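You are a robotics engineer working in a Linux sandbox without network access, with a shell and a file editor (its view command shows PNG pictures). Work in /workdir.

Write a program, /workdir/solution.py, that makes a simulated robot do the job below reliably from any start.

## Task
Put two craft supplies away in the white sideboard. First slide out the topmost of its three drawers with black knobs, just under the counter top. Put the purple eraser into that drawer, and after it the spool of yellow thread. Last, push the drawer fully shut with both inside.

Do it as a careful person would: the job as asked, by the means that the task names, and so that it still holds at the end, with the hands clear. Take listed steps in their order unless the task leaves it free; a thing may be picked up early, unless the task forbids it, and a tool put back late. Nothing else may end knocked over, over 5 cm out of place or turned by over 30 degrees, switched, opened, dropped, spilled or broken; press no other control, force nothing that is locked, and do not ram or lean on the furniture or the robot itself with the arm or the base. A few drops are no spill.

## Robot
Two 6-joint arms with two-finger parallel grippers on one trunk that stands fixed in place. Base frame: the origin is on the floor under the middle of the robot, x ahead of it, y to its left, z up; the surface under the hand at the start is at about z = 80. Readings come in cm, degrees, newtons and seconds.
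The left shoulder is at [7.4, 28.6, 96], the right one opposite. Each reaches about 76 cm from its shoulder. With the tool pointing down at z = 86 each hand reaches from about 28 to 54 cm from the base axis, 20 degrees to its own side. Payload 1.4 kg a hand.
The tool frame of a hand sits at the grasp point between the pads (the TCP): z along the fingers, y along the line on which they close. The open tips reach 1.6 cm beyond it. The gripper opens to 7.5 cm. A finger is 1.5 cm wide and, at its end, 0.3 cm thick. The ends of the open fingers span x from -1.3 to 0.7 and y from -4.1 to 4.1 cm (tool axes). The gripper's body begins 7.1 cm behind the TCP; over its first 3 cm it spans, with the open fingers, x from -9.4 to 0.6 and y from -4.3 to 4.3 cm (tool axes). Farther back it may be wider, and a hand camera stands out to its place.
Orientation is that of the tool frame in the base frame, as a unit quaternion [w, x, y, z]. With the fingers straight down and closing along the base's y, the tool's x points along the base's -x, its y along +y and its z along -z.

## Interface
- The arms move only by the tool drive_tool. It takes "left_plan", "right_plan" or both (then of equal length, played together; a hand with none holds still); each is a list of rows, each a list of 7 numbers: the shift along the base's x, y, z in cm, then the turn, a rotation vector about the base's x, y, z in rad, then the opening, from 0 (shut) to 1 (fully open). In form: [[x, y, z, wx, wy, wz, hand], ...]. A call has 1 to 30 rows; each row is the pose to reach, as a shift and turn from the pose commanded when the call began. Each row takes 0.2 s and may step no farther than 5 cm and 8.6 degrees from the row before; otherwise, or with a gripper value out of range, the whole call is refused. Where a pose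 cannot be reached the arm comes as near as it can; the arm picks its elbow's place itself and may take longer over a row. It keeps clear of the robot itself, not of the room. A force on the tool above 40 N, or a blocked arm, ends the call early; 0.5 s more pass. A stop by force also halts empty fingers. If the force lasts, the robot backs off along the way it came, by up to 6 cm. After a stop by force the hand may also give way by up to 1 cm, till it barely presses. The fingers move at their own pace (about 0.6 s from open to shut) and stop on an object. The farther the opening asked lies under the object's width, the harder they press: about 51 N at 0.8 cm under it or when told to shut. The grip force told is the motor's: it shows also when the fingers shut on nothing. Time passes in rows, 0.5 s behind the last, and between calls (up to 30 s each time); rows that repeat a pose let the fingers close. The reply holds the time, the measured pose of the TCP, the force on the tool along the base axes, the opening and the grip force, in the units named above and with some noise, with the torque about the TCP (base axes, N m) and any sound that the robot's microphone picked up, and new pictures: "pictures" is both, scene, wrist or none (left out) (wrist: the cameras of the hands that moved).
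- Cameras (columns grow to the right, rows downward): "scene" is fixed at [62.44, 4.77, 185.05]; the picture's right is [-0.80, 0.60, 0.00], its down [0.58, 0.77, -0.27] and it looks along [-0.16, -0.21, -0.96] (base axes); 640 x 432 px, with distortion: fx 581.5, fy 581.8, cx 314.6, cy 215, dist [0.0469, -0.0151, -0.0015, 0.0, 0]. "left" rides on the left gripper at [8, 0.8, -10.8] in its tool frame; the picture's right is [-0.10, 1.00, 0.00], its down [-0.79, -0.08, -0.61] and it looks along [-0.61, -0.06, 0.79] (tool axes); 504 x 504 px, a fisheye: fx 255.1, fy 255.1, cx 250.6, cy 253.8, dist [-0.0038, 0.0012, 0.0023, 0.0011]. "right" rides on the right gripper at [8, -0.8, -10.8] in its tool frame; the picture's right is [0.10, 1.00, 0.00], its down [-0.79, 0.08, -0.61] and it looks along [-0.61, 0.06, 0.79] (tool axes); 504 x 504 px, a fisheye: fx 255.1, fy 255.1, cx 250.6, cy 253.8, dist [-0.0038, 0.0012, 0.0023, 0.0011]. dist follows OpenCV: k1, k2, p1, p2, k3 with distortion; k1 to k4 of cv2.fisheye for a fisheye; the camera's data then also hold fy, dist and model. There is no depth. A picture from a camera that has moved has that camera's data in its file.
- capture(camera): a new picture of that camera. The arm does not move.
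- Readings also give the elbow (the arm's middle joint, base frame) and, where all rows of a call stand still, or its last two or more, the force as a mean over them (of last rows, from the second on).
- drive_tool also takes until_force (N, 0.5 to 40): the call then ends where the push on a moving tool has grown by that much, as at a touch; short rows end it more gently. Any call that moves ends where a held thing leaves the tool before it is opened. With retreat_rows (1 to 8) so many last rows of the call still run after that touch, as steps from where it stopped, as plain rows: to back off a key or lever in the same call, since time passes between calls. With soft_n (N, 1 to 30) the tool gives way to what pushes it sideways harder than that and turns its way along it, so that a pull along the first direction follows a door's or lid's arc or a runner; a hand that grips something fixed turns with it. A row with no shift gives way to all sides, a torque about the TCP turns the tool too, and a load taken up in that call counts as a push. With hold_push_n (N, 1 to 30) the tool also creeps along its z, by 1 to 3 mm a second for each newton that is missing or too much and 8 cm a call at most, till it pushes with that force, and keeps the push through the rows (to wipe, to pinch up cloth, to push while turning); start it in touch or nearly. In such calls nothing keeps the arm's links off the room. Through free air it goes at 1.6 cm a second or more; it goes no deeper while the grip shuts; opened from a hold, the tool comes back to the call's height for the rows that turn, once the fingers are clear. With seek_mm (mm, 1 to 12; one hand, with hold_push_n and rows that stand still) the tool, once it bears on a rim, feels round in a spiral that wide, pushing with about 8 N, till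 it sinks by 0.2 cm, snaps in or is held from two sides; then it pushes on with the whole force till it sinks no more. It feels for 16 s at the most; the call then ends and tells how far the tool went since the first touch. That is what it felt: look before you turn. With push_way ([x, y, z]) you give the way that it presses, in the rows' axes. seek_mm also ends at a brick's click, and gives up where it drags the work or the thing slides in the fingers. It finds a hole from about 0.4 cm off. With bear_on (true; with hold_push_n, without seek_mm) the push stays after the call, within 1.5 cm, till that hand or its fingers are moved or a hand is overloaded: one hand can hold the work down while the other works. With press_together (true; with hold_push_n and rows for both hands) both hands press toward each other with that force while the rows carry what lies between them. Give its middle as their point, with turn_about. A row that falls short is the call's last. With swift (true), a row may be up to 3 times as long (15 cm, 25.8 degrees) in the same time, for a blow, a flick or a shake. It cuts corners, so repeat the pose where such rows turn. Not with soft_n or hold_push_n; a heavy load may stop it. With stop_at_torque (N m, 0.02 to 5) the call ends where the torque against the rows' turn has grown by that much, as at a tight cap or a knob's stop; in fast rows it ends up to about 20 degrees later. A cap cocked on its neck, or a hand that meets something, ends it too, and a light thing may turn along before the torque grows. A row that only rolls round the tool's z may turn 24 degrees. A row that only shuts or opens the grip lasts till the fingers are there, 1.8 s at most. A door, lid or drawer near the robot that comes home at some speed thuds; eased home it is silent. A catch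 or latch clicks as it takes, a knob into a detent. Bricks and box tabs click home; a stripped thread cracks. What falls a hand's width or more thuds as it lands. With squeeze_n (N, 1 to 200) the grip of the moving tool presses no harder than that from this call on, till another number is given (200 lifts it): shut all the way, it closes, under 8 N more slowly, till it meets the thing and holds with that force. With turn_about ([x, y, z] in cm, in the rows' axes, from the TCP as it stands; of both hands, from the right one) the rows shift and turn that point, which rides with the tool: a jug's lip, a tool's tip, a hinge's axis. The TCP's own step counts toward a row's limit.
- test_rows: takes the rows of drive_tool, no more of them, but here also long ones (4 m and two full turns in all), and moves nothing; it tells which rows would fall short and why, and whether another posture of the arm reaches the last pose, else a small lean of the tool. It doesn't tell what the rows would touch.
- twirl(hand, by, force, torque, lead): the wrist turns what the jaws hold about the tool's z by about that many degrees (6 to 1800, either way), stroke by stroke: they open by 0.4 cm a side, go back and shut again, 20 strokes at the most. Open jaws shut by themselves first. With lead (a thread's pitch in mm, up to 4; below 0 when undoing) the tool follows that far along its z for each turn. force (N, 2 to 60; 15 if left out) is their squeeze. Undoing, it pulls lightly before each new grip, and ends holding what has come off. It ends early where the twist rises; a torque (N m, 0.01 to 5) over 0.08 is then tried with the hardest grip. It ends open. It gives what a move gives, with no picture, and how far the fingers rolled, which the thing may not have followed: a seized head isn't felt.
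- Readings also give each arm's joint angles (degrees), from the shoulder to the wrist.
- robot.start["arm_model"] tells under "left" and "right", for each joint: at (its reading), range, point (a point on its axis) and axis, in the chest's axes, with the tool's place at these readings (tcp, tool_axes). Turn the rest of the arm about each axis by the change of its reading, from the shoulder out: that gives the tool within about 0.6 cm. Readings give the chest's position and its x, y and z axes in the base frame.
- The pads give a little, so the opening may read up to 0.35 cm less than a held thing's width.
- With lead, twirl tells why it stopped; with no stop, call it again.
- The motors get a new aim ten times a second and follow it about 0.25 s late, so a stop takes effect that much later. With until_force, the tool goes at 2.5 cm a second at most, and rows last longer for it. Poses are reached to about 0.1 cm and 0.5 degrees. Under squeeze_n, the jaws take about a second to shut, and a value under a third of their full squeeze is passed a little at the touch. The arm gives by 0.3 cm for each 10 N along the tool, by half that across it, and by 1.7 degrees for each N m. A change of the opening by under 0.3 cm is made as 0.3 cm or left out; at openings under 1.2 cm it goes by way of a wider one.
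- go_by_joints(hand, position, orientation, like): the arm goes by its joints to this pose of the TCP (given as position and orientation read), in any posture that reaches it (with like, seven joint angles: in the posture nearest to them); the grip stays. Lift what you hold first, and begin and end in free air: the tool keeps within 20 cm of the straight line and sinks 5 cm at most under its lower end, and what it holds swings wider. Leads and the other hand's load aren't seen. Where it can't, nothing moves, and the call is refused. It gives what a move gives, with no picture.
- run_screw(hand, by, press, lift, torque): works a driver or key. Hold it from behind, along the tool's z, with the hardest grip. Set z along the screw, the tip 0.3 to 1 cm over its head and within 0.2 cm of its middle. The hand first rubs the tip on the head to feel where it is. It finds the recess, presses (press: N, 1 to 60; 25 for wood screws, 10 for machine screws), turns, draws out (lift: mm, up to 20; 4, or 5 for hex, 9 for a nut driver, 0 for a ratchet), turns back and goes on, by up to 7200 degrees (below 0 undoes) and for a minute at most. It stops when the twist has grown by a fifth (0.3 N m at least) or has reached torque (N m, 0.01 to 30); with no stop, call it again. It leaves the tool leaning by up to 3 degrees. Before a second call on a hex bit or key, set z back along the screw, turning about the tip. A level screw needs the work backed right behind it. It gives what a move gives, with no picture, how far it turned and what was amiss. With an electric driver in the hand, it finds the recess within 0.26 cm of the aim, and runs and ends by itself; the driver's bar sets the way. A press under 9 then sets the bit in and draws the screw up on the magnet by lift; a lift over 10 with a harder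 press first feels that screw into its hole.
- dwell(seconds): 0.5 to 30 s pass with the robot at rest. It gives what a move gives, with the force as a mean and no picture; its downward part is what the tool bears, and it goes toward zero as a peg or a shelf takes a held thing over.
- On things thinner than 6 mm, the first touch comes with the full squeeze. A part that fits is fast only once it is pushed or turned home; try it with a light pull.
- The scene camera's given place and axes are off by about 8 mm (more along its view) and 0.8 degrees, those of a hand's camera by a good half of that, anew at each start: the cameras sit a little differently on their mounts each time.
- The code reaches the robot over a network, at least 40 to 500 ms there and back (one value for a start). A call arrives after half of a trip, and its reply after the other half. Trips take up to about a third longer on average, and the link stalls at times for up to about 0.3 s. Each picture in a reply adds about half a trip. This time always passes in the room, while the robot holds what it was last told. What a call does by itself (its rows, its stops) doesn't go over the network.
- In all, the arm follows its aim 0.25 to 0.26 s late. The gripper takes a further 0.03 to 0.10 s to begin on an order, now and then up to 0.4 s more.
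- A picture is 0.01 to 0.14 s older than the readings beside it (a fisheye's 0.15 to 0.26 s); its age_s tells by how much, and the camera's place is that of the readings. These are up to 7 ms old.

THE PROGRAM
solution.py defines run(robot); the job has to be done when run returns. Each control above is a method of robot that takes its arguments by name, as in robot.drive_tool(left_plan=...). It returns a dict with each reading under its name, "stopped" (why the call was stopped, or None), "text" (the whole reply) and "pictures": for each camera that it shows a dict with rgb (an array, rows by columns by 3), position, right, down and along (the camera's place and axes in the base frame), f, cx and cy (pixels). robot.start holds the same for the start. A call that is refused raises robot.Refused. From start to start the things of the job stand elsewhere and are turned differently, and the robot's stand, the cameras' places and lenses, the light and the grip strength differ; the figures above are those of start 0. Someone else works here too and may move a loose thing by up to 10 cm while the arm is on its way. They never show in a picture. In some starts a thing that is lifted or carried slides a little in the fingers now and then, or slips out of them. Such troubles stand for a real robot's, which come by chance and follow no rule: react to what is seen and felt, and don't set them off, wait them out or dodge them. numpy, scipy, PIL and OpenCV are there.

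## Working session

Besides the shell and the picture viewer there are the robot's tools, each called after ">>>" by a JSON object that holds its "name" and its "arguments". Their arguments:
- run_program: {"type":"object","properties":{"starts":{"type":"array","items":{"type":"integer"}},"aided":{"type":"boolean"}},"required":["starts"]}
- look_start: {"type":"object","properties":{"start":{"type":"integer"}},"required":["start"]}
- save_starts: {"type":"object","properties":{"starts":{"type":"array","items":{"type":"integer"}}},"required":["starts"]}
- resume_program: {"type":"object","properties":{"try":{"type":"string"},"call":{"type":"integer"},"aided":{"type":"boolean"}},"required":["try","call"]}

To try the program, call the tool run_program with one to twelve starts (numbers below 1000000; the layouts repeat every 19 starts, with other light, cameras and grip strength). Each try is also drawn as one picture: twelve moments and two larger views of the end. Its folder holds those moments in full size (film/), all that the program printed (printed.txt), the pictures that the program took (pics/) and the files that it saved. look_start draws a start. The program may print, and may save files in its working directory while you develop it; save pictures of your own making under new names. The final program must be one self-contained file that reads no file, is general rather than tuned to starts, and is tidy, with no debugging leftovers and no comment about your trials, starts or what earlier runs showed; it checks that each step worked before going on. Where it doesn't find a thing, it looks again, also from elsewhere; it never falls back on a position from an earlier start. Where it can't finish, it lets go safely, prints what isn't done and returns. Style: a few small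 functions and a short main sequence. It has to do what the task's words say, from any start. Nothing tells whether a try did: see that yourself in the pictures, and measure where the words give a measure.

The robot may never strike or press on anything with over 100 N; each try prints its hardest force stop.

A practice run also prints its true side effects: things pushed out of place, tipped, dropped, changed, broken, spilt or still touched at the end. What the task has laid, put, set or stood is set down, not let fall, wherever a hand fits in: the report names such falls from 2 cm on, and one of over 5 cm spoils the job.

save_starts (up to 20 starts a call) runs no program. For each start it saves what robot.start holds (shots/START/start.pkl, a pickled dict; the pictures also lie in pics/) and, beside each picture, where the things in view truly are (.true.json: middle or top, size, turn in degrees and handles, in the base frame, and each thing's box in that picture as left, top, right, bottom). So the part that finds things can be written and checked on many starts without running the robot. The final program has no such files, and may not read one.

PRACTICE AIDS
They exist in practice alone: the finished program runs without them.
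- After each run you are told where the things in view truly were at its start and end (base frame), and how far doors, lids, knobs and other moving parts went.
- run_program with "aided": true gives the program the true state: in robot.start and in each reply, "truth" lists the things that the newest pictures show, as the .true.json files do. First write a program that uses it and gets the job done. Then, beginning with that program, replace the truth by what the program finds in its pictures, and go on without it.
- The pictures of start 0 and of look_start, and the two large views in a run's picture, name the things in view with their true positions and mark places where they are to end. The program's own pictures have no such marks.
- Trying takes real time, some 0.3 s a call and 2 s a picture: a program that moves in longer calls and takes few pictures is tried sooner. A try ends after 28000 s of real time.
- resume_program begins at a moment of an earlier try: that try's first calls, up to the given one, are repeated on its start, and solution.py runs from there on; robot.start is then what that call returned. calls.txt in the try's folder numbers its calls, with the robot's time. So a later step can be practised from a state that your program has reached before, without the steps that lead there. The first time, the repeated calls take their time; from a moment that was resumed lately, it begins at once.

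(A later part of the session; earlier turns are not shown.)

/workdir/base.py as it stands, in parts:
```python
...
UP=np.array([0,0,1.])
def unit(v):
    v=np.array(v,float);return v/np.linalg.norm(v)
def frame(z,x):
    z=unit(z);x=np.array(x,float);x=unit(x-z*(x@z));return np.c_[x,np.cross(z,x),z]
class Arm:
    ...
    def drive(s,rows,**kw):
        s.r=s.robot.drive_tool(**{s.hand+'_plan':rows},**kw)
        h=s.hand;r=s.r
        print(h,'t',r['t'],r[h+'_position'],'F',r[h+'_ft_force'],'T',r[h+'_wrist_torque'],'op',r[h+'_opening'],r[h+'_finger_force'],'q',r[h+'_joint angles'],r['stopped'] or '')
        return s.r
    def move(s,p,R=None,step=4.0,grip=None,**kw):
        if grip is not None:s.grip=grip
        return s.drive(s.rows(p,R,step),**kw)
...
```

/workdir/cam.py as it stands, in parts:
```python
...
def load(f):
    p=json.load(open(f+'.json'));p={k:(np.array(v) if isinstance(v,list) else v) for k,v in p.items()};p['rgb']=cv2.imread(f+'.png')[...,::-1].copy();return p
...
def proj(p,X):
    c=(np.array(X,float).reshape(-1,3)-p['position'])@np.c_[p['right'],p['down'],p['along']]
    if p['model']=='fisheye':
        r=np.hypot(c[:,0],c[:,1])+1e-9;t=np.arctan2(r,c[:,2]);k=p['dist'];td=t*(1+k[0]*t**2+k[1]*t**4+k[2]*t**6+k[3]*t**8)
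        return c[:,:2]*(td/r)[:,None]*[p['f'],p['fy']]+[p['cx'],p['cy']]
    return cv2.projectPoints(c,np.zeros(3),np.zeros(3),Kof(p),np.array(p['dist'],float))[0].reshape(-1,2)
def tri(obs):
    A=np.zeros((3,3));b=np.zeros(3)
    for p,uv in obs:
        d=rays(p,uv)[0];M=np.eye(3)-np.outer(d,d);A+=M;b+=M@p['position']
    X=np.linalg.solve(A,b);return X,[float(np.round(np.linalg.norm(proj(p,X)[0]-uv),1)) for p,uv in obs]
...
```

View /workdir/tmp/a.png

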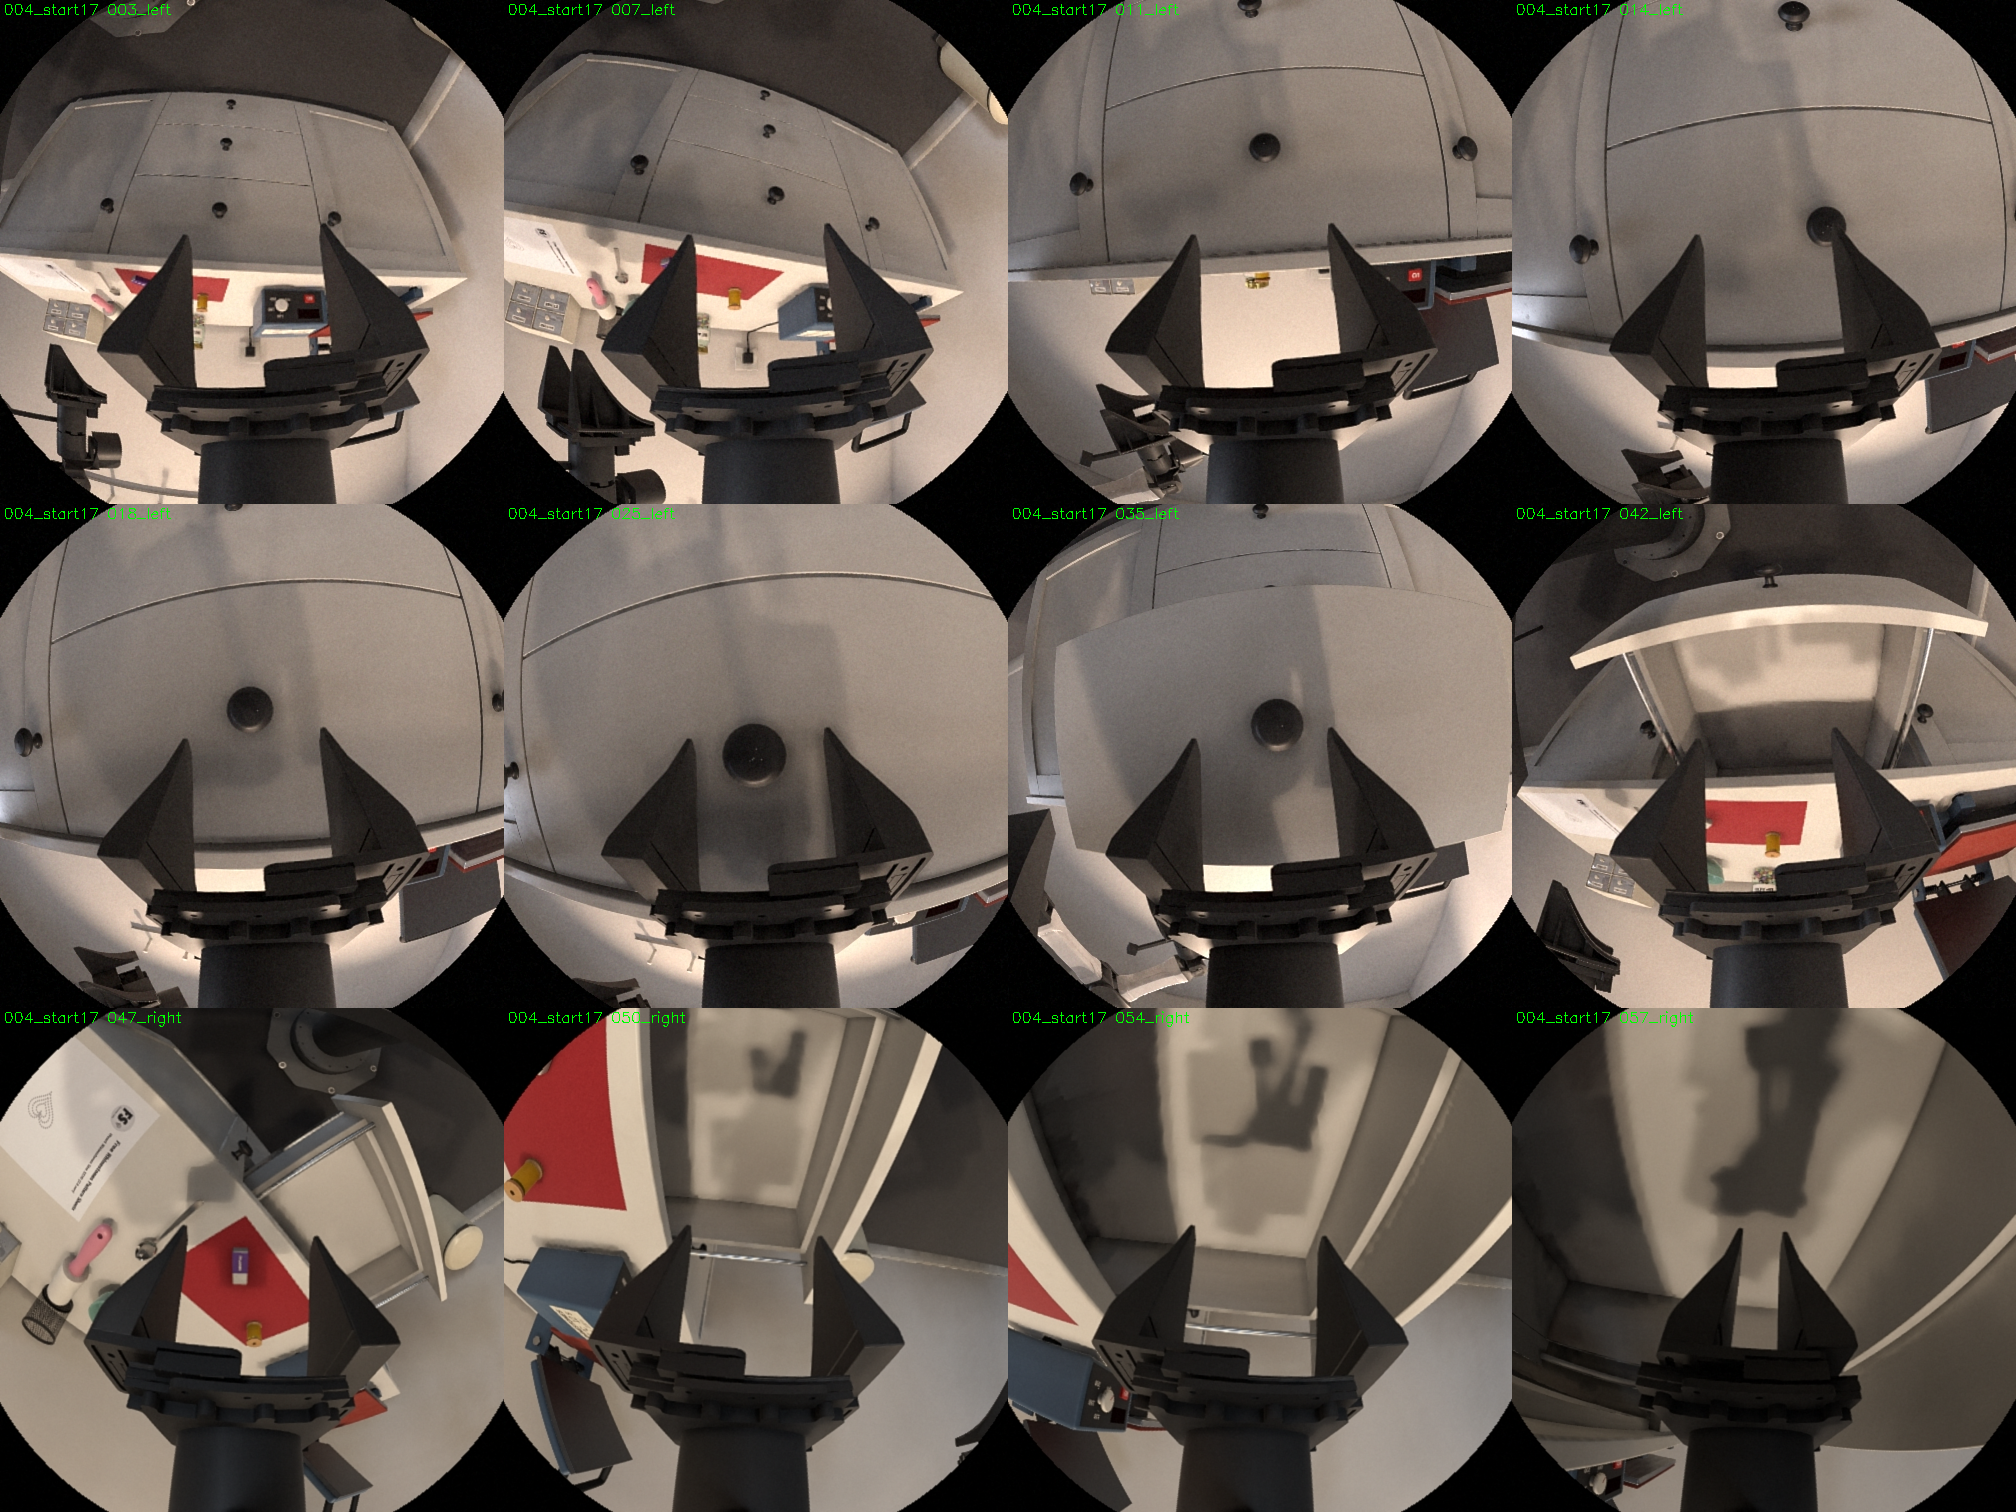

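```bash
cd /workdir; cat > meas.py <<'E'
from cam import *
from scipy.optimize import least_squares
from scipy.spatial.transform import Rotation as Rot
K=np.array([56.4,-6.9,0]);n=np.array([-1,1,0])/2**.5;s=np.array([-1,-1,0])/2**.5
def sb(X): X=np.array(X).reshape(-1,3)-K;return np.c_[X@n,X@s,X[:,2]]
P='runs/004_start17/pics/'
a,b,c,d,e,f,g,h,o=[load(P+f+'_left') for f in('003','007','011','014','018','025','035','042','008')]
O=dict(top=[(a,(220,210)),(b,(272,195)),(c,(257,147)),(d,(313,226)),(e,(250,205)),(f,(250.5,251))],doorR=[(a,(106.5,205)),(b,(135,162)),(c,(71,183)),(d,(67,246)),(e,(23,237))],doorL=[(a,(335,217.5)),(b,(368,223)),(c,(460,147))],mid=[(a,(226,143)),(b,(266,130)),(d,(282,14))],low=[(a,(231,103)),(b,(261,94))])
for nm,ob in O.items():
    X,r=tri(ob);print(nm,sb(X),r)
print(tri(O['top']+[(o,(257,147))])[1])
def cor(p,x):
    B=np.c_[p['right'],p['down'],p['along']];q=dict(p);q['position']=p['position']+B@x[:3];B=B@Rot.from_rotvec(x[3:6]).as_matrix();q['right'],q['down'],q['along']=B.T;return q
def res(x):
    r=[]
    for ob in O.values():
        ob=[(cor(p,x),uv) for p,uv in ob];X,_=tri(ob)
        for p,uv in ob:r+=list(proj(p,X)[0]-uv)
    return np.r_[r,x[:3]/.5,x[3:6]/.01]
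sol=least_squares(res,np.zeros(6));x=sol.x;print(x[:3],np.degrees(x[3:]))
for nm,ob in O.items():
    X,r=tri([(cor(p,x),uv) for p,uv in ob]);print(nm,sb(X),r)
E
python3 meas.py; cat runs/004_start17/pics/025_left.json
```

```text
top [[-0.87 -0.69 67.08]] [10.7, 8.1, 3.0, 9.1, 11.7, 26.8]
doorR [[-0.48 24.58 66.72]] [6.4, 7.3, 1.6, 8.4, 2.5]
doorL [[ -3.05 -31.92  65.19]] [3.4, 3.2, 0.9]
mid [[-3.13 -2.66 41.  ]] [5.7, 5.5, 19.5]
low [[-6.15 -5.71 10.68]] [3.4, 3.5]
[10.6, 8.3, 2.5, 9.1, 11.6, 26.8, 2.5]
[ 3.55 -2.4  -0.57] [-0.62 -3.34 -2.66]
top [[-1.24 -2.26 64.81]] [3.2, 3.3, 1.9, 0.3, 0.7, 5.1]
doorR [[-0.91 25.44 65.4 ]] [2.3, 2.9, 1.8, 0.9, 2.5]
doorL [[ -2.5  -31.13  62.56]] [3.5, 2.3, 2.1]
mid [[-3.51 -1.83 38.56]] [3.7, 3.7, 2.8]
low [[-6.14 -1.64 10.18]] [4.3, 4.5]
{"position": [47.18, 2.48, 65.08], "right": [0.7397, 0.6668, 0.0919], "down": [-0.1662, 0.0486, 0.9849], "along": [0.6522, -0.7437, 0.1468], "f": 255.1, "cx": 250.6, "cy": 253.8, "fy": 255.1, "dist": [-0.0038, 0.0012, 0.0023, 0.0011], "model": "fisheye", "age_s": 0.195}
```

```bash
cd /workdir; cat > meas2.py <<'E'
from cam import *
P='runs/004_start17/pics/'
sp=[65.7,-20.6,82.15];er=[51.5,-24.6,80.6]
for f,X,uv in (('003_left',sp,(202,302)),('007_left',sp,(231,298)),('042_left',sp,(261,341)),('047_right',sp,(254,325)),('047_right',er,(240,258)),('050_right',sp,(23,172)),('047_right',[43.3,-24.8,80],(246,208)),('050_right',[62.2,-8.4,80],(123,202)),('007_left',[62.2,-8.4,80],(279,271)),('007_left',[43.3,-24.8,80],(142,243)),('042_left',[62.2,-8.4,80],(296,297))):
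    p=load(P+f);print(f,proj(p,X)[0],uv)
for f in ('003','007','011','014','018','025'):
    p=load(P+f+'_left');print(f,p['position'],proj(p,[[56.4,-6.9,66],[56.3,-8.1,66.8]]).ravel(),p['age_s'])
import pickle
for s in range(0,19,3):
    d=pickle.load(open(f'shots/{s}/start.pkl','rb'))
    for c in('left','right'):
        p=d['pictures'][c];T=json.load(open(f'shots/{s}/pics/000_{c}.true.json'))['things']
        for t in T:
            if t['name'] in('eraser',) and 'box' in t:
                b=np.array(t['box']);print(s,c,t['name'],proj(p,t['centre'])[0],(b[:2]+b[2:])/2)
E
python3 meas2.py
```

```text
003_left [191.01 301.02] (202, 302)
007_left [224.61 285.2 ] (231, 298)
042_left [254.53 336.31] (261, 341)
047_right [258.61 326.27] (254, 325)
047_right [242.65 259.39] (240, 258)
050_right [ 15.8  176.89] (23, 172)
047_right [246.19 207.62] (246, 208)
050_right [119.11 204.15] (123, 202)
007_left [274.82 257.9 ] (279, 271)
007_left [135.81 230.05] (142, 243)
042_left [288.87 290.71] (296, 297)
003 [ 26.26  24.65 100.43] [206.85 206.14 202.35 211.06] 0.198
007 [ 20.91   2.39 100.61] [266.9  180.06 261.22 184.35] 0.209
011 [37.56 12.73 74.79] [249.88 139.22 242.59 148.72] 0.208
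014 [38.24  5.11 66.04] [315.57 214.11 304.23 224.09] 0.207
018 [43.81  6.59 67.83] [250.78 191.94 240.   204.55] 0.184
025 [47.18  2.48 65.08] [263.2  232.83 247.87 247.71] 0.195
0 left eraser [115.23 296.6 ] [104.5 301. ]
0 right eraser [363.16 312.87] [373.5 299.5]
3 right eraser [213.25 309.31] [201.5 299.5]
6 left eraser [128.59 308.94] [102. 306.]
9 right eraser [223.09 309.93] [216.5 307. ]
12 right eraser [238.04 296.34] [242.  304.5]
15 right eraser [311.92 290.7 ] [302. 282.]
18 left eraser [ -0.17 284.57] [  6. 299.]
18 right eraser [242.6  263.07] [239. 255.]
```

```bash
cd /workdir; cat > ov.py <<'E'
from cam import *
P='runs/004_start17/pics/'
K=np.array([56.4,-6.9,0]);n=np.array([-1,1,0])/2**.5;s=np.array([-1,-1,0])/2**.5;U=np.array([0,0,1.])
def line(im,p,a,b,k):
    pts=proj(p,np.linspace(a,b,30));cv2.polylines(im,[np.int32((pts+.5)*k)],False,(0,255,0),1)
ims=[]
for f in('003_left','007_left','000_left','047_right'):
    p=load(P+f);k=2;im=cv2.resize(p['rgb'],None,fx=k,fy=k,interpolation=cv2.INTER_CUBIC)
    for C in (np.array([[62.2,-8.4,80.0],[43.3,-24.8,80.0],[54.5,-37.6,80.0],[73.3,-21.2,80.0]]),np.array([[31.1,-36.1,80.0],[10.8,-57.8,80.0],[26.2,-72.1,80.0],[46.4,-50.4,80.0]])):
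        for i in range(4):line(im,p,C[i],C[(i+1)%4],k)
    line(im,p,K+66*U,K+18.8*U,k);line(im,p,K+66*U-28*s,K+66*U+28*s,k);line(im,p,K+80*U-78*s-2*n,K+80*U+68*s-2*n,k)
    line(im,p,np.array([65.7,-20.6,80]),np.array([65.7,-20.6,84.3]),k)
    ims.append(im[100:800])
cv2.imwrite('tmp/a.png',np.vstack([np.hstack(ims[:2]),np.hstack(ims[2:])])[...,::-1])
E
python3 ov.py; head -12 runs/004_start17/calls.txt | cut -c1-150; cat runs/004_start17/pics/00[37]_left.json
```

```text
1 1.8 s drive_tool
2 3.1 s dwell
3 3.3 s capture
4 5.3 s drive_tool
5 6.6 s dwell
6 6.8 s capture
7 9.2 s drive_tool
8 10.6 s dwell
9 10.8 s capture
10 12.2 s drive_tool
11 13.5 s dwell
12 13.7 s capture
{"position": [26.26, 24.65, 100.43], "right": [0.5835, 0.811, 0.0416], "down": [0.3551, -0.301, 0.8851], "along": [0.7303, -0.5016, -0.4637], "f": 255.1, "cx": 250.6, "cy": 253.8, "fy": 255.1, "dist": [-0.0038, 0.0012, 0.0023, 0.0011], "model": "fisheye", "age_s": 0.198}{"position": [20.91, 2.39, 100.61], "right": [0.3711, 0.9278, 0.0397], "down": [0.4097, -0.202, 0.8896], "along": [0.8333, -0.3138, -0.4551], "f": 255.1, "cx": 250.6, "cy": 253.8, "fy": 255.1, "dist": [-0.0038, 0.0012, 0.0023, 0.0011], "model": "fisheye", "age_s": 0.209}
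```

View /workdir/tmp/a.png

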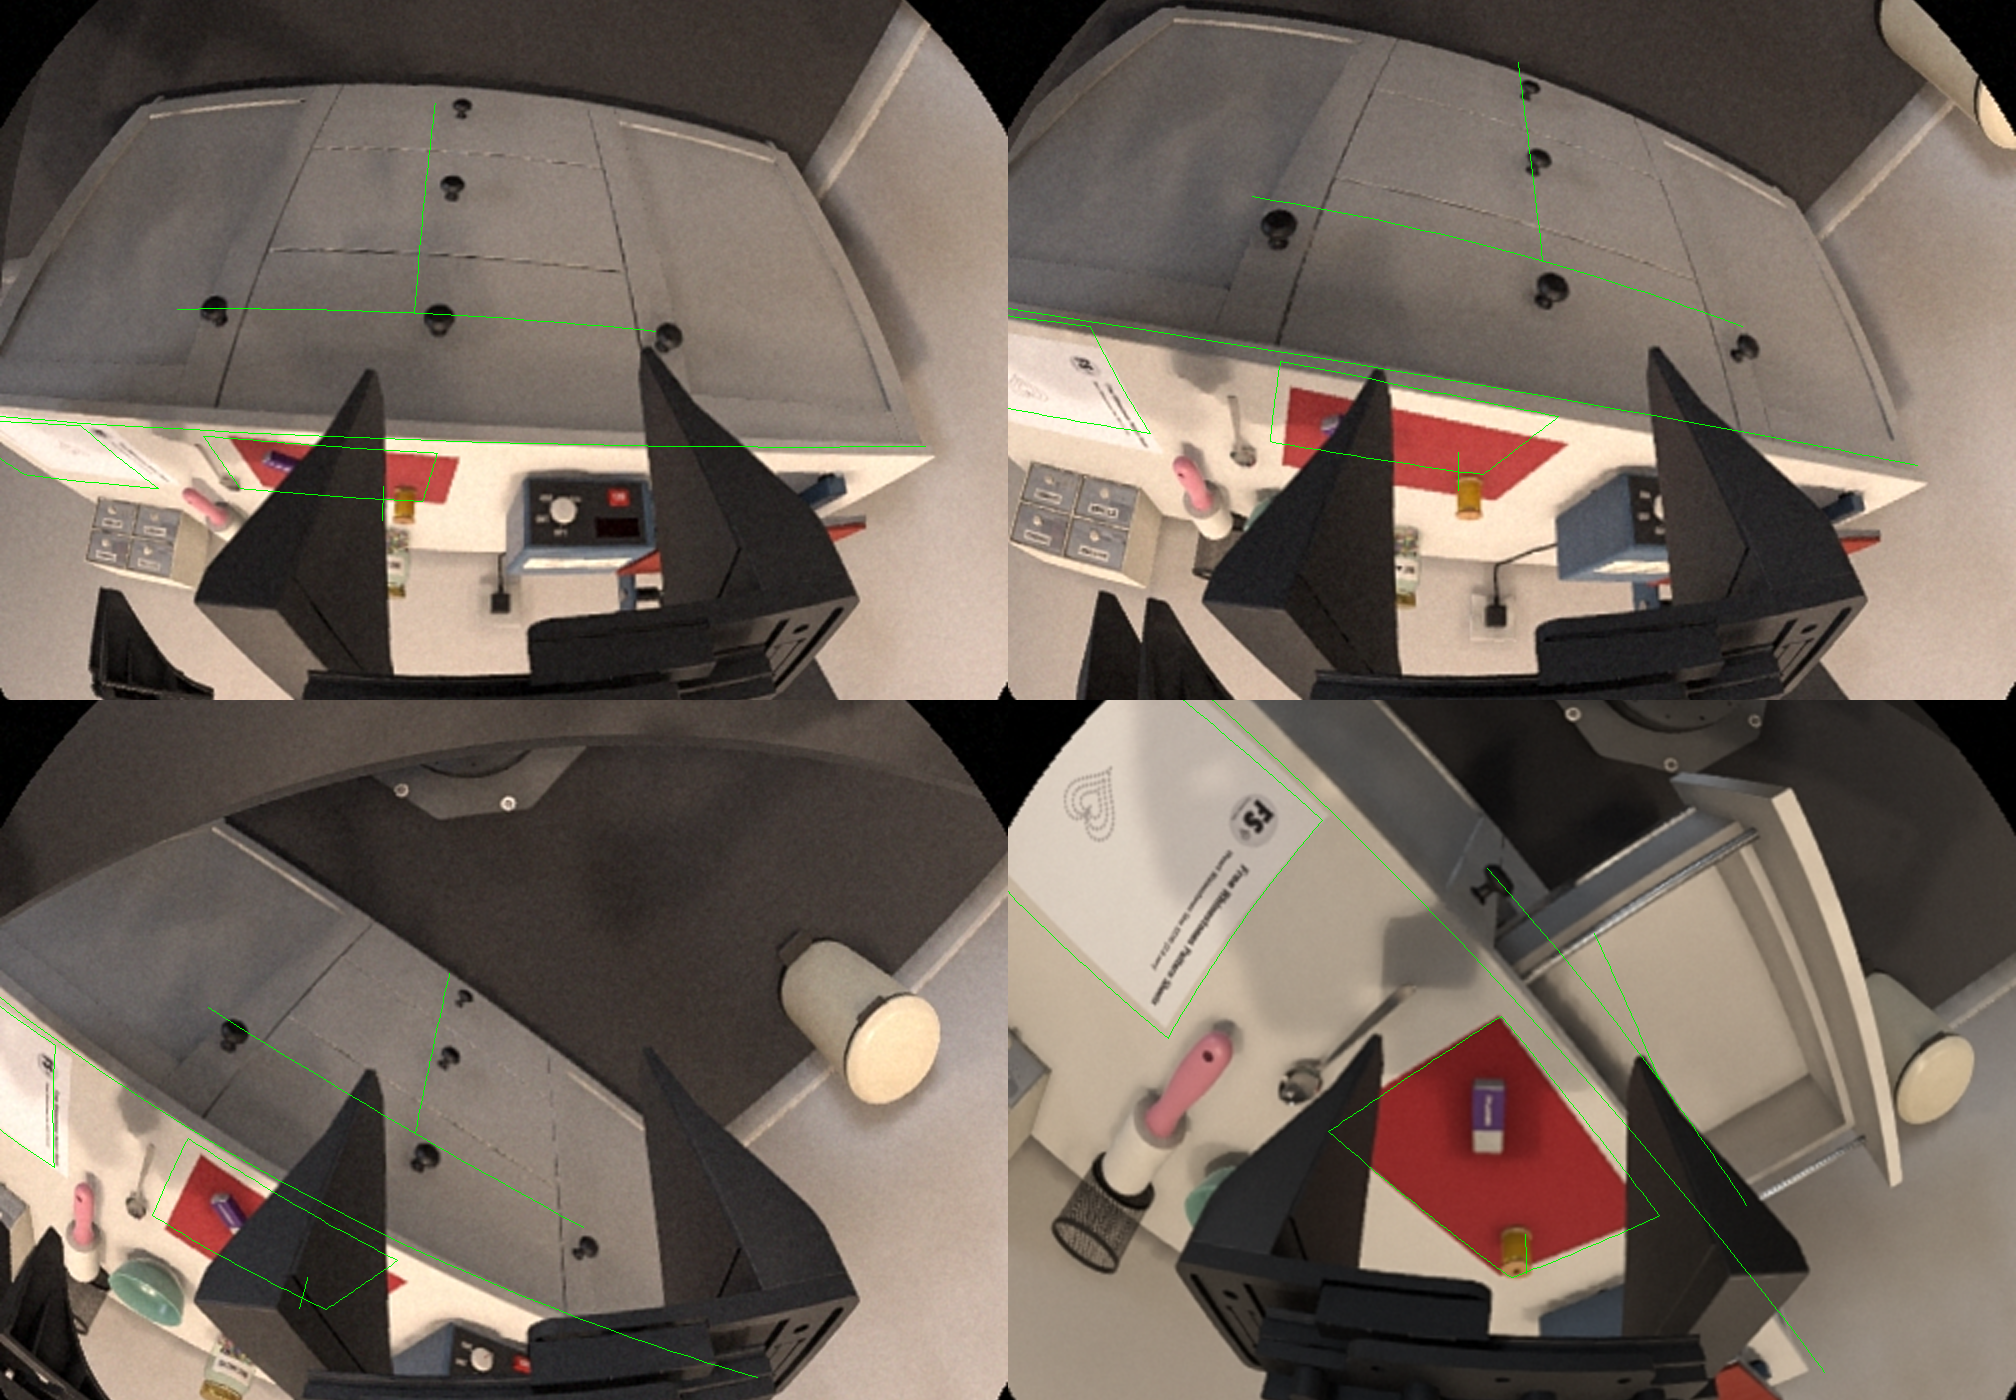

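```bash
cd /workdir; cat > e1.py <<'E'
def tilt(a,h): return frame(unit(h)*np.sin(np.radians(a))-UP*np.cos(np.radians(a)),-UP-unit(h))
def run(robot):
    B=Arm(robot,'right');log=[]
    def look(tag):
        B.r=robot.dwell(seconds=.5);r=robot.capture(camera='right')
        log.append((tag,{k:v for k,v in B.r.items() if k not in('pictures','truth')},r['pictures']['right']))
    P=np.array([56,-22,97.]);R=tilt(30,[1,.15,0])
    B.move(P,R);look('first')
    for tag,d,w in (('+x',[4,0,0],0),('-x',[-4,0,0],0),('+y',[0,4,0],0),('-y',[0,-4,0],0),('+z',[0,0,4],0),('-z',[0,0,-4],0),('+ry',0,[0,.1,0]),('-ry',0,[0,-.1,0]),('+rx',0,[.1,0,0]),('-rx',0,[-.1,0,0]),('+rz',0,[0,0,.1]),('-rz',0,[0,0,-.1])):
        d=np.zeros(3)+d;w=np.zeros(3)+w
        B.drive([[*(d*k),*(w*k),1] for k in (.5,1,1,1,.75,.5,.25,0,0)]);look(tag)
    B.grip=0
    for P,R in (([56,-22,92],tilt(30,[1,.15,0])),([58,-22,88],tilt(30,[1,.15,0])),([56,-22,104],tilt(30,[1,.15,0])),([50,-24,95],tilt(10,[1,.15,0])),([55,-22,95],tilt(25,[1,1,0])),([55,-22,95],tilt(25,[1,-1,0])),([50,-22,93],tilt(5,[0,1,0])),([50,-22,93],tilt(5,[0,-1,0]))):
        B.move(P,R);look('pose')
    pickle.dump(log,open('log.pkl','wb'))
E
cat base.py e1.py > solution.py
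```

```text
(no output)
```

>>> {"name": "run_program", "arguments": {"starts": [17]}}

```text
start 17: the program ran to its end; ended at 88 s after 63 calls; force stops 0; side effects: none; picture: runs/005_start17/film.png
truly, at the start (base frame, cm): top sideboard drawer middle [70.4, -20.9, 62.7], slid to 0.0 (shut 0.0, open 40.8); eraser middle [51.5, -24.6, 80.6], turned 5.0 degrees; thread spool middle [65.7, -20.6, 82.2], turned 23.0 degrees; teaspoon middle [46.7, -35.4, 80.7], turned -45.0 degrees; red patch middle [58.3, -23.0, 80.0], its own corners [[62.2, -8.4, 80.0], [43.3, -24.8, 80.0], [54.5, -37.6, 80.0], [73.3, -21.2, 80.0]], 100% lying open; heart pattern middle [28.6, -54.1, 80.0], its own corners [[31.1, -36.1, 80.0], [10.8, -57.8, 80.0], [26.2, -72.1, 80.0], [46.4, -50.4, 80.0]], 100% lying open; bead bowl middle [63.6, -45.3, 82.6], turned -135.0 degrees; lint roller middle [53.4, -51.3, 82.6], turned -45.0 degrees
truly, at the end (base frame, cm): top sideboard drawer middle [70.4, -20.9, 62.7], slid to 0.0 (shut 0.0, open 40.8); eraser middle [51.5, -24.6, 80.6], turned 5.0 degrees; thread spool middle [65.7, -20.6, 82.2], turned 23.0 degrees; red patch middle [58.3, -23.0, 80.0], its own corners [[62.2, -8.4, 80.0], [43.3, -24.8, 80.0], [54.5, -37.6, 80.0], [73.3, -21.2, 80.0]], 100% lying open; teaspoon middle [46.7, -35.4, 80.7], turned -45.0 degrees; bead bowl middle [63.6, -45.3, 82.6], turned -135.0 degrees; press dial middle [70.8, -1.5, 85.0], turned to 0.0 degrees (shut 0.0, open 270.0); lint roller middle [53.4, -51.3, 82.6], turned -45.0 degrees; lid middle [79.2, -39.6, 90.4], turned -135.0 degrees; bead jar middle [79.2, -39.6, 85.4], turned -135.0 degrees; press power key middle [75.9, 2.6, 83.2], slid to -0.0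 (shut 0.0, open 0.2); heart pattern middle [28.6, -54.1, 80.0], its own corners [[31.1, -36.1, 80.0], [10.8, -57.8, 80.0], [26.2, -72.1, 80.0], [46.4, -50.4, 80.0]], 100% lying open
truly, parts that move: top sideboard drawer slides from 0 (shut) to 408 (open) mm: 0 at the start, 0 to 0 on the way, 0 at the end; press dial turns from 0 (shut) to 270 (open) degrees: 0 at the start, 0 to 0 on the way, 0 at the end; press power key slides from 0 (shut) to 2 (open) mm: -0 at the start, -0 to -0 on the way, -0 at the end
.4 [55.83, -21.79, 97.41] F [-6.2, -1.2, -2.7] T [0.01, -0.04, -0.03] op 7.5 0.0 q [9.4, 34.6, 0.0, 63.3, 51.6, 90.2, 0.9] 
right t 14.4 [55.96, -21.86, 96.42] F [6.7, 1.2, 2.1] T [-0.01, 0.05, -0.07] op 7.5 0.0 q [9.3, 36.5, 0.0, 62.0, 52.5, 90.5, 1.0] 
right t 18.5 [56.04, -22.17, 97.12] F [-4.7, -1.7, -2.6] T [0.01, -0.05, 0.04] op 7.5 0.0 q [8.8, 35.2, 0.0, 62.8, 51.7, 89.8, 0.1] 
right t 22.6 [55.98, -22.15, 96.26] F [6.6, 0.9, 1.9] T [0.05, 0.07, 0.07] op 7.5 0.0 q [8.9, 36.3, 0.0, 62.6, 52.1, 89.8, 0.2] 
right t 26.7 [56.02, -22.04, 96.48] F [-1.9, -0.8, -2.4] T [0.03, -0.03, 0.06] op 7.5 0.0 q [9.0, 35.8, 0.0, 63.1, 51.4, 89.9, 0.3] 
right t 30.8 [55.97, -22.07, 96.53] F [4.8, 0.3, 1.2] T [0.03, 0.06, 0.01] op 7.5 0.1 q [9.0, 36.3, 0.0, 62.1, 52.4, 90.0, 0.5] 
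right t 34.9 [55.98, -22.03, 97.32] F [-9.8, -1.3, -3.5] T [-0.01, -0.09, -0.02] op 7.5 0.1 q [9.2, 34.8, 0.0, 63.1, 51.5, 90.4, 0.4] 
right t 39.0 [55.94, -22.06, 97.27] F [-4.4, -2.0, -1.4] T [0.0, -0.04, 0.03] op 7.5 0.1 q [9.0, 35.1, 0.0, 62.7, 52.0, 90.0, 0.8] 
right t 43.3 [56.0, -21.92, 96.74] F [4.4, 0.8, 0.8] T [-0.03, 0.01, 0.04] op 7.5 0.0 q [9.4, 35.9, 0.0, 62.4, 52.1, 90.8, 0.4] 
right t 47.4 [55.97, -22.01, 96.7] F [1.2, 1.3, 0.0] T [0.01, 0.0, 0.04] op 7.5 0.0 q [9.0, 35.9, 0.0, 62.4, 52.1, 89.9, 0.0] 
right t 51.4 [55.98, -21.96, 96.68] F [4.5, 1.1, 1.6] T [-0.01, 0.02, -0.04] op 7.5 0.0 q [9.2, 35.9, 0.0, 62.5, 52.0, 90.6, 1.0] 
right t 54.6 [56.01, -21.94, 91.71] F [5.6, 1.7, 1.5] T [0.0, 0.07, -0.06] op 0.0 40.4 q [9.2, 35.9, 0.0, 73.7, 40.7, 90.2, 0.4] 
right t 58.2 [58.15, -22.2, 89.05] F [0.0, 0.6, 2.0] T [0.0, 0.01, -0.04] op 0.0 39.3 q [8.5, 40.3, 0.0, 73.1, 35.1, 90.0, -0.2] 
right t 61.3 [56.16, -22.17, 103.66] F [-9.7, -1.6, -5.8] T [0.02, -0.13, 0.02] op 0.0 39.7 q [8.9, 42.3, 0.0, 35.4, 72.0, 90.1, -0.1] 
right t 64.2 [49.97, -23.71, 94.33] F [-6.7, 0.0, -2.7] T [0.01, -0.05, -0.07] op 0.0 39.1 q [8.1, 42.7, 0.0, 53.5, 74.6, 89.7, -0.2] 
right t 67.8 [54.77, -22.13, 95.11] F [7.1, 1.8, 1.1] T [-0.04, 0.09, -0.14] op 0.0 39.3 q [7.1, 41.7, 0.0, 54.5, 64.0, 75.2, -34.8] 
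right t 72.7 [55.13, -22.18, 95.63] F [-3.2, -1.1, -1.1] T [-0.01, 0.0, 0.08] op 0.0 39.2 q [12.0, 47.1, 0.0, 43.6, 74.2, 110.9, 53.8] 
right t 78.9 [50.03, -22.05, 92.63] F [8.4, 1.4, 1.4] T [-0.04, 0.06, -0.09] op 0.0 39.9 q [14.0, 42.0, 0.0, 58.6, 77.2, 85.6, -75.3] 
right t 86.2 [50.02, -21.8, 92.49] F [9.1, 1.3, 1.5] T [-0.06, 0.09, 0.07] op 0.0 39.1 q [6.8, 41.3, 0.0, 60.3, 79.5, 94.9, 95.8]
```

```bash
cd /workdir; cat > pnp.py <<'E'
from cam import *
import pickle,kin,sys
from scipy.optimize import least_squares
from scipy.spatial.transform import Rotation as Rot
from scipy.ndimage import map_coordinates
def cor(p,x):
    B=np.c_[p['right'],p['down'],p['along']];q=dict(p);q['position']=p['position']+x[:3];B=Rot.from_rotvec(x[3:6]).as_matrix()@B;q['right'],q['down'],q['along']=B.T;return q
def matpose(p,C,x0=np.zeros(6)):
    im=cv2.GaussianBlur(p['rgb'].astype(np.float32),(0,0),.8);x=x0.copy()
    red=(im[...,0]-im[...,1])/(im[...,0]+im[...,1]+1)
    for W in (22,8,4):
        q=cor(p,x);obs=[]
        for i in range(4):
            a,b=C[i],C[(i+1)%4];out=(a+b)/2-C.mean(0)
            for t in np.linspace(.04,.96,30):
                X=a+(b-a)*t;u,u2,u3=proj(q,[X,X+(b-a)*.01,X+out*.02]);d=u2-u;d/=np.linalg.norm(d);nn=np.array([-d[1],d[0]]);nn*=np.sign(nn@(u3-u))
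                k=np.arange(-W,W+.01,.25);pts=u+k[:,None]*nn
                g=map_coordinates(im[...,1],pts.T[::-1],order=1);r=map_coordinates(red,pts.T[::-1],order=1)
                ok=[j for j in range(12,len(k)-12) if r[j-12]>.4 and r[j+12]<.15 and g[j+12]>g[j-12]+50]
                if not ok:continue
                gr=np.gradient(g);j=max(ok,key=lambda j:gr[j]);obs.append((X,pts[j],nn))
        X,U,N=map(np.array,zip(*obs))
        f=lambda x:((proj(cor(p,x),X)-U)*N).sum(1)
        s=least_squares(f,x,loss='soft_l1',f_scale=.5);x=s.x
    return x,np.median(np.abs(f(x))),len(X)
if __name__=='__main__':
  C=np.array([[62.2,-8.4,80.0],[43.3,-24.8,80.0],[54.5,-37.6,80.0],[73.3,-21.2,80.0]])
  L=pickle.load(open('runs/005_start17/log.pkl','rb'))
  for tag,r,p in L:
    x,e,n=matpose(p,C)
    tcp=np.array(r['right_position']);true=p['position']+x[:3]+Rot.from_rotvec(x[3:]).apply(tcp-p['position'])
    print('%5s'%tag,'cam',x[:3],'rot',np.degrees(x[3:]),'tcp err',true-tcp,'fk-read',kin.fk('right',r['right_joint angles'])[0]-tcp,'%.2f'%e,n,r['right_ft_force'])
E
python3 pnp.py
```

```text
first cam [-0.12 -0.51  0.24] rot [-1.1   0.33  1.51] tcp err [-0.22 -0.29  0.12] fk-read [-0.02  0.04 -0.05] 0.08 93 [-0.5, -0.4, -0.2]
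   +x cam [-0.1  -0.54  0.2 ] rot [-1.05  0.32  1.61] tcp err [-0.21 -0.3   0.09] fk-read [ 0.    0.02 -0.04] 0.05 93 [6.1, -0.6, 1.3]
   -x cam [-0.13 -0.32  0.25] rot [-1.06  0.28  1.82] tcp err [-0.24 -0.03  0.14] fk-read [-0.02  0.05 -0.05] 0.03 91 [-7.3, -0.8, -1.7]
   +y cam [-0.13 -0.32  0.16] rot [-1.1   0.31  1.86] tcp err [-0.25 -0.04  0.04] fk-read [ 0.01 -0.03 -0.03] 0.04 93 [5.7, 0.6, 2.0]
   -y cam [-0.09 -0.54  0.19] rot [-1.03  0.24  1.64] tcp err [-0.2  -0.3   0.09] fk-read [-0.01 -0.02  0.01] 0.03 91 [-4.6, -1.6, -2.3]
   +z cam [-0.09 -0.52  0.15] rot [-1.04  0.33  1.62] tcp err [-0.2  -0.29  0.03] fk-read [-0.04  0.05 -0.  ] 0.07 94 [6.9, 0.8, 2.5]
   -z cam [-0.11 -0.57  0.19] rot [-0.98  0.29  1.68] tcp err [-0.22 -0.31  0.09] fk-read [0.   0.02 0.01] 0.07 92 [-2.7, -0.8, -1.8]
  +ry cam [-0.08 -0.5   0.18] rot [-1.02  0.36  1.65] tcp err [-0.2  -0.26  0.06] fk-read [ 0.02  0.03 -0.03] 0.04 93 [4.8, 0.1, 0.8]
  -ry cam [-0.12 -0.42  0.22] rot [-1.16  0.29  1.74] tcp err [-0.23 -0.16  0.1 ] fk-read [-0.   -0.02 -0.01] 0.05 91 [-4.5, -0.6, -1.9]
  +rx cam [-0.13 -0.55  0.18] rot [-1.05  0.21  1.59] tcp err [-0.23 -0.31  0.09] fk-read [-0.02  0.03 -0.04] 0.04 92 [-5.7, 0.2, -2.2]
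  -rx cam [-0.17 -0.37  0.14] rot [-1.15  0.16  1.89] tcp err [-0.28 -0.09  0.05] fk-read [-0.02 -0.02 -0.03] 0.06 92 [3.6, 1.6, 0.8]
  +rz cam [-0.12 -0.51  0.2 ] rot [-1.01  0.31  1.71] tcp err [-0.24 -0.26  0.08] fk-read [ 0.03 -0.04  0.01] 0.03 92 [2.1, -0.8, 0.6]
  -rz cam [-0.09 -0.35  0.23] rot [-1.08  0.45  1.79] tcp err [-0.22 -0.08  0.09] fk-read [ 0.02 -0.04 -0.  ] 0.02 93 [4.5, 0.4, 2.1]
 pose cam [-0.2  -0.36  0.13] rot [-1.11  0.25  1.82] tcp err [-0.32 -0.09  0.03] fk-read [-0.    0.01  0.05] 0.01 97 [7.1, 1.1, 1.1]
 pose cam [-0.17 -0.35  0.19] rot [-1.13  0.27  1.78] tcp err [-0.28 -0.08  0.08] fk-read [ 0.01 -0.03 -0.02] 0.06 89 [0.6, 0.2, 2.1]
 pose cam [ 0.02 -0.57  0.27] rot [-1.02  0.31  1.64] tcp err [-0.09 -0.32  0.16] fk-read [ 0.   -0.01 -0.05] 0.02 88 [-7.6, -1.7, -4.1]
 pose cam [-0.01 -0.28  0.34] rot [-0.36  0.21  2.07] tcp err [-0.13 -0.    0.29] fk-read [ 0.01  0.01 -0.04] 0.05 101 [2.4, 1.2, 0.7]
 pose cam [ 0.12 -0.33  0.16] rot [-0.35 -0.46  1.85] tcp err [-0.12 -0.12  0.16] fk-read [-0.02  0.02  0.02] 0.04 90 [-1.0, 0.4, -0.4]
 pose cam [-0.29 -0.27  0.24] rot [-0.75  1.31  1.64] tcp err [-0.22 -0.09  0.13] fk-read [ 0.03 -0.01 -0.  ] 0.05 115 [-6.4, -2.7, -2.8]
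 pose cam [ 0.45 -0.32  0.2 ] rot [0.56 0.1  1.77] tcp err [ 0.16 -0.24  0.29] fk-read [ 0.01 -0.02  0.  ] 0.02 111 [1.7, -0.4, 0.9]
 pose cam [-0.06  0.34  0.25] rot [-0.26  1.49  1.9 ] tcp err [-0.03  0.32  0.27] fk-read [-0.02  0.02  0.01] 0.04 103 [6.0, 0.9, 0.4]
```

```bash
cd /workdir; cat > meas3.py <<'E'
from pnp import *
K=np.array([56.4,-6.9,0]);n=np.array([-1,1,0])/2**.5;s=np.array([-1,-1,0])/2**.5;U=np.array([0,0,1.])
P='runs/004_start17/pics/'
names=('000','003','007','011','014','018','025')
pics=[load(P+f+'_left') for f in names]
# manual picks
M=dict(top={0:(212,278),1:(219.5,209.5),2:(271.5,194.5),3:(256.5,146.5),4:(313,226),5:(249.5,204.5),6:(250.5,251)},dR={0:(115.5,215.5),1:(106.5,204.5),2:(135,162.5),3:(71,183),4:(67,246),5:(23,237)},dL={0:(292,323),1:(334,217.5),2:(368,223),3:(460,147)},mid={0:(224.5,227.5),1:(226,142.5),2:(265,129.5),4:(282,14)},low={0:(232,198),1:(231,102.5),2:(261,93.5)},
 c0={0:(202,341),1:(229,278),2:(279,271)},c1={0:(101,278),1:(115,268.5),2:(141,242.5)},c2={0:(82.5,314),2:(137,281.5)},c3={1:(223,301),2:(244,298.5)},p={1:(90,291),2:(74,275.5),0:(34,288)})
def pts(g):
    return dict(top=K+g[0]*n+g[1]*s+g[2]*U,mid=K+g[0]*n+g[1]*s+(g[2]-23.6)*U,low=K+g[0]*n+g[1]*s+(g[2]-47.2)*U,dR=K+g[3]*n+g[4]*s+g[5]*U,dL=K+g[3]*n+g[6]*s+g[5]*U,c0=[62.2,-8.4,80],c1=[43.3,-24.8,80],c2=[54.5,-37.6,80],c3=[73.3,-21.2,80],p=[46.4,-50.4,80])
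def res(x):
    X=pts(x[:7]);r=[]
    for k,o in M.items():
        for i,uv in o.items(): r+=list(proj(cor(pics[i],x[7+6*i:13+6*i]),X[k])[0]-uv)
    return np.r_[r,x[7:].reshape(-1,6)[:,:3].ravel()/3,x[7:].reshape(-1,6)[:,3:].ravel()/.1]
so=least_squares(res,np.r_[0,0,66,0,28,66,-28,np.zeros(42)]);x=so.x
print(x[:7],np.abs(so.fun).max())
for i,f in enumerate(names): y=x[7+6*i:13+6*i];p=pics[i];print(f,y[:3],np.degrees(y[3:]),'in cam',np.degrees(y[3:])@np.c_[p['right'],p['down'],p['along']])
E
python3 meas3.py; head -2 runs/004_start17/printed.txt
```

```text
[ -0.52  -0.08  65.88  -0.53  26.83  65.54 -26.91] 2.4447132818171156
000 [-0.97  0.72 -0.33] [-2.03  1.99 -0.31] in cam [ 1.77 -1.94 -1.13]
003 [-0.6   0.68 -0.93] [-2.18  0.81 -2.03] in cam [-0.7  -2.81 -1.06]
007 [-0.07  0.46 -0.45] [-0.14  2.61 -1.21] in cam [ 2.32 -1.66 -0.39]
011 [ 0.96  0.75 -0.46] [ 0.55  0.78 -3.62] in cam [ 0.62 -3.63 -0.7 ]
014 [ 0.96  1.01 -0.62] [ 0.66  1.06 -2.8 ] in cam [ 0.94 -2.82 -0.73]
018 [-0.22  1.15 -0.63] [ 0.77  0.5  -0.98] in cam [ 0.82 -1.07  0.  ]
025 [ 0.6   0.39 -0.87] [0.52 0.57 0.61] in cam [0.82 0.54 0.01]
left t 1.8 [35.91, 17.96, 93.89] F [2.8, -2.8, 1.8] T [0.04, 0.03, 0.12] op 7.5 0.2 q [21.0, -1.0, 0.0, 115.8, 40.9, 86.0, -8.7] 
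   err [-0.09 -0.04 -0.11] [0.21 0.27 0.34] then [-0.09 -0.03 -0.11] [0.24 0.38 0.33]
```

```bash
cd /workdir; ls runs; cat > e1.py <<'E'
def tilt(a,h): return frame(unit(h)*np.sin(np.radians(a))-UP*np.cos(np.radians(a)),-UP-unit(h))
def run(robot):
    import io,contextlib
    log=[]
    def look(B,tag):
        B.r=robot.dwell(seconds=.5);r=robot.capture(camera=B.hand)
        log.append((B.hand,tag,{k:v for k,v in B.r.items() if k not in('pictures','truth')},r['pictures'][B.hand]))
    with contextlib.redirect_stdout(io.StringIO()):
        B=Arm(robot,'right');B.grip=0
        for P,R in (([56,-22,95],tilt(30,[1,.15,0])),([50,-24,95],tilt(10,[1,.15,0])),([55,-22,95],tilt(25,[1,1,0])),([55,-22,95],tilt(25,[1,-1,0]))):
            B.move(P,R);look(B,'pose')
        B.move([25,-45,100],tilt(0,[1,0,0]))
        B=Arm(robot,'left');B.grip=0
        B.move([36,18,94],tilt(25,[1,-.6,0]));look(B,'far')
        B.move([52,-10,98],tilt(42,[1,-1,0]));look(B,'first')
        for tag,d,w in (('+x',[3,-3,0],0),('-x',[-4,4,0],0),('+y',[3,3,0],0),('-y',[-3,-3,0],0),('+z',[0,0,4],0),('-z',[0,0,-4],0),('+ry',0,[.1,.1,0]),('-ry',0,[-.1,-.1,0])):
            d=np.zeros(3)+d;w=np.zeros(3)+w
            B.drive([[*(d*k),*(w*k),0] for k in (.5,1,1,1,.75,.5,.25,0,0)]);look(B,tag)
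        for P,R in (([46,-4,98],tilt(42,[1,-1,0])),([40,0,102],tilt(40,[1,-1,0])),([36,18,100],tilt(45,[1,-.6,0])),([36,18,94],tilt(25,[1,-.6,0]))):
            B.move(P,R);look(B,'pose')
    pickle.dump(log,open('log.pkl','wb'))
E
cat base.py e1.py > solution.py
```

```text
002_start0
003_start17
004_start17
005_start17
```

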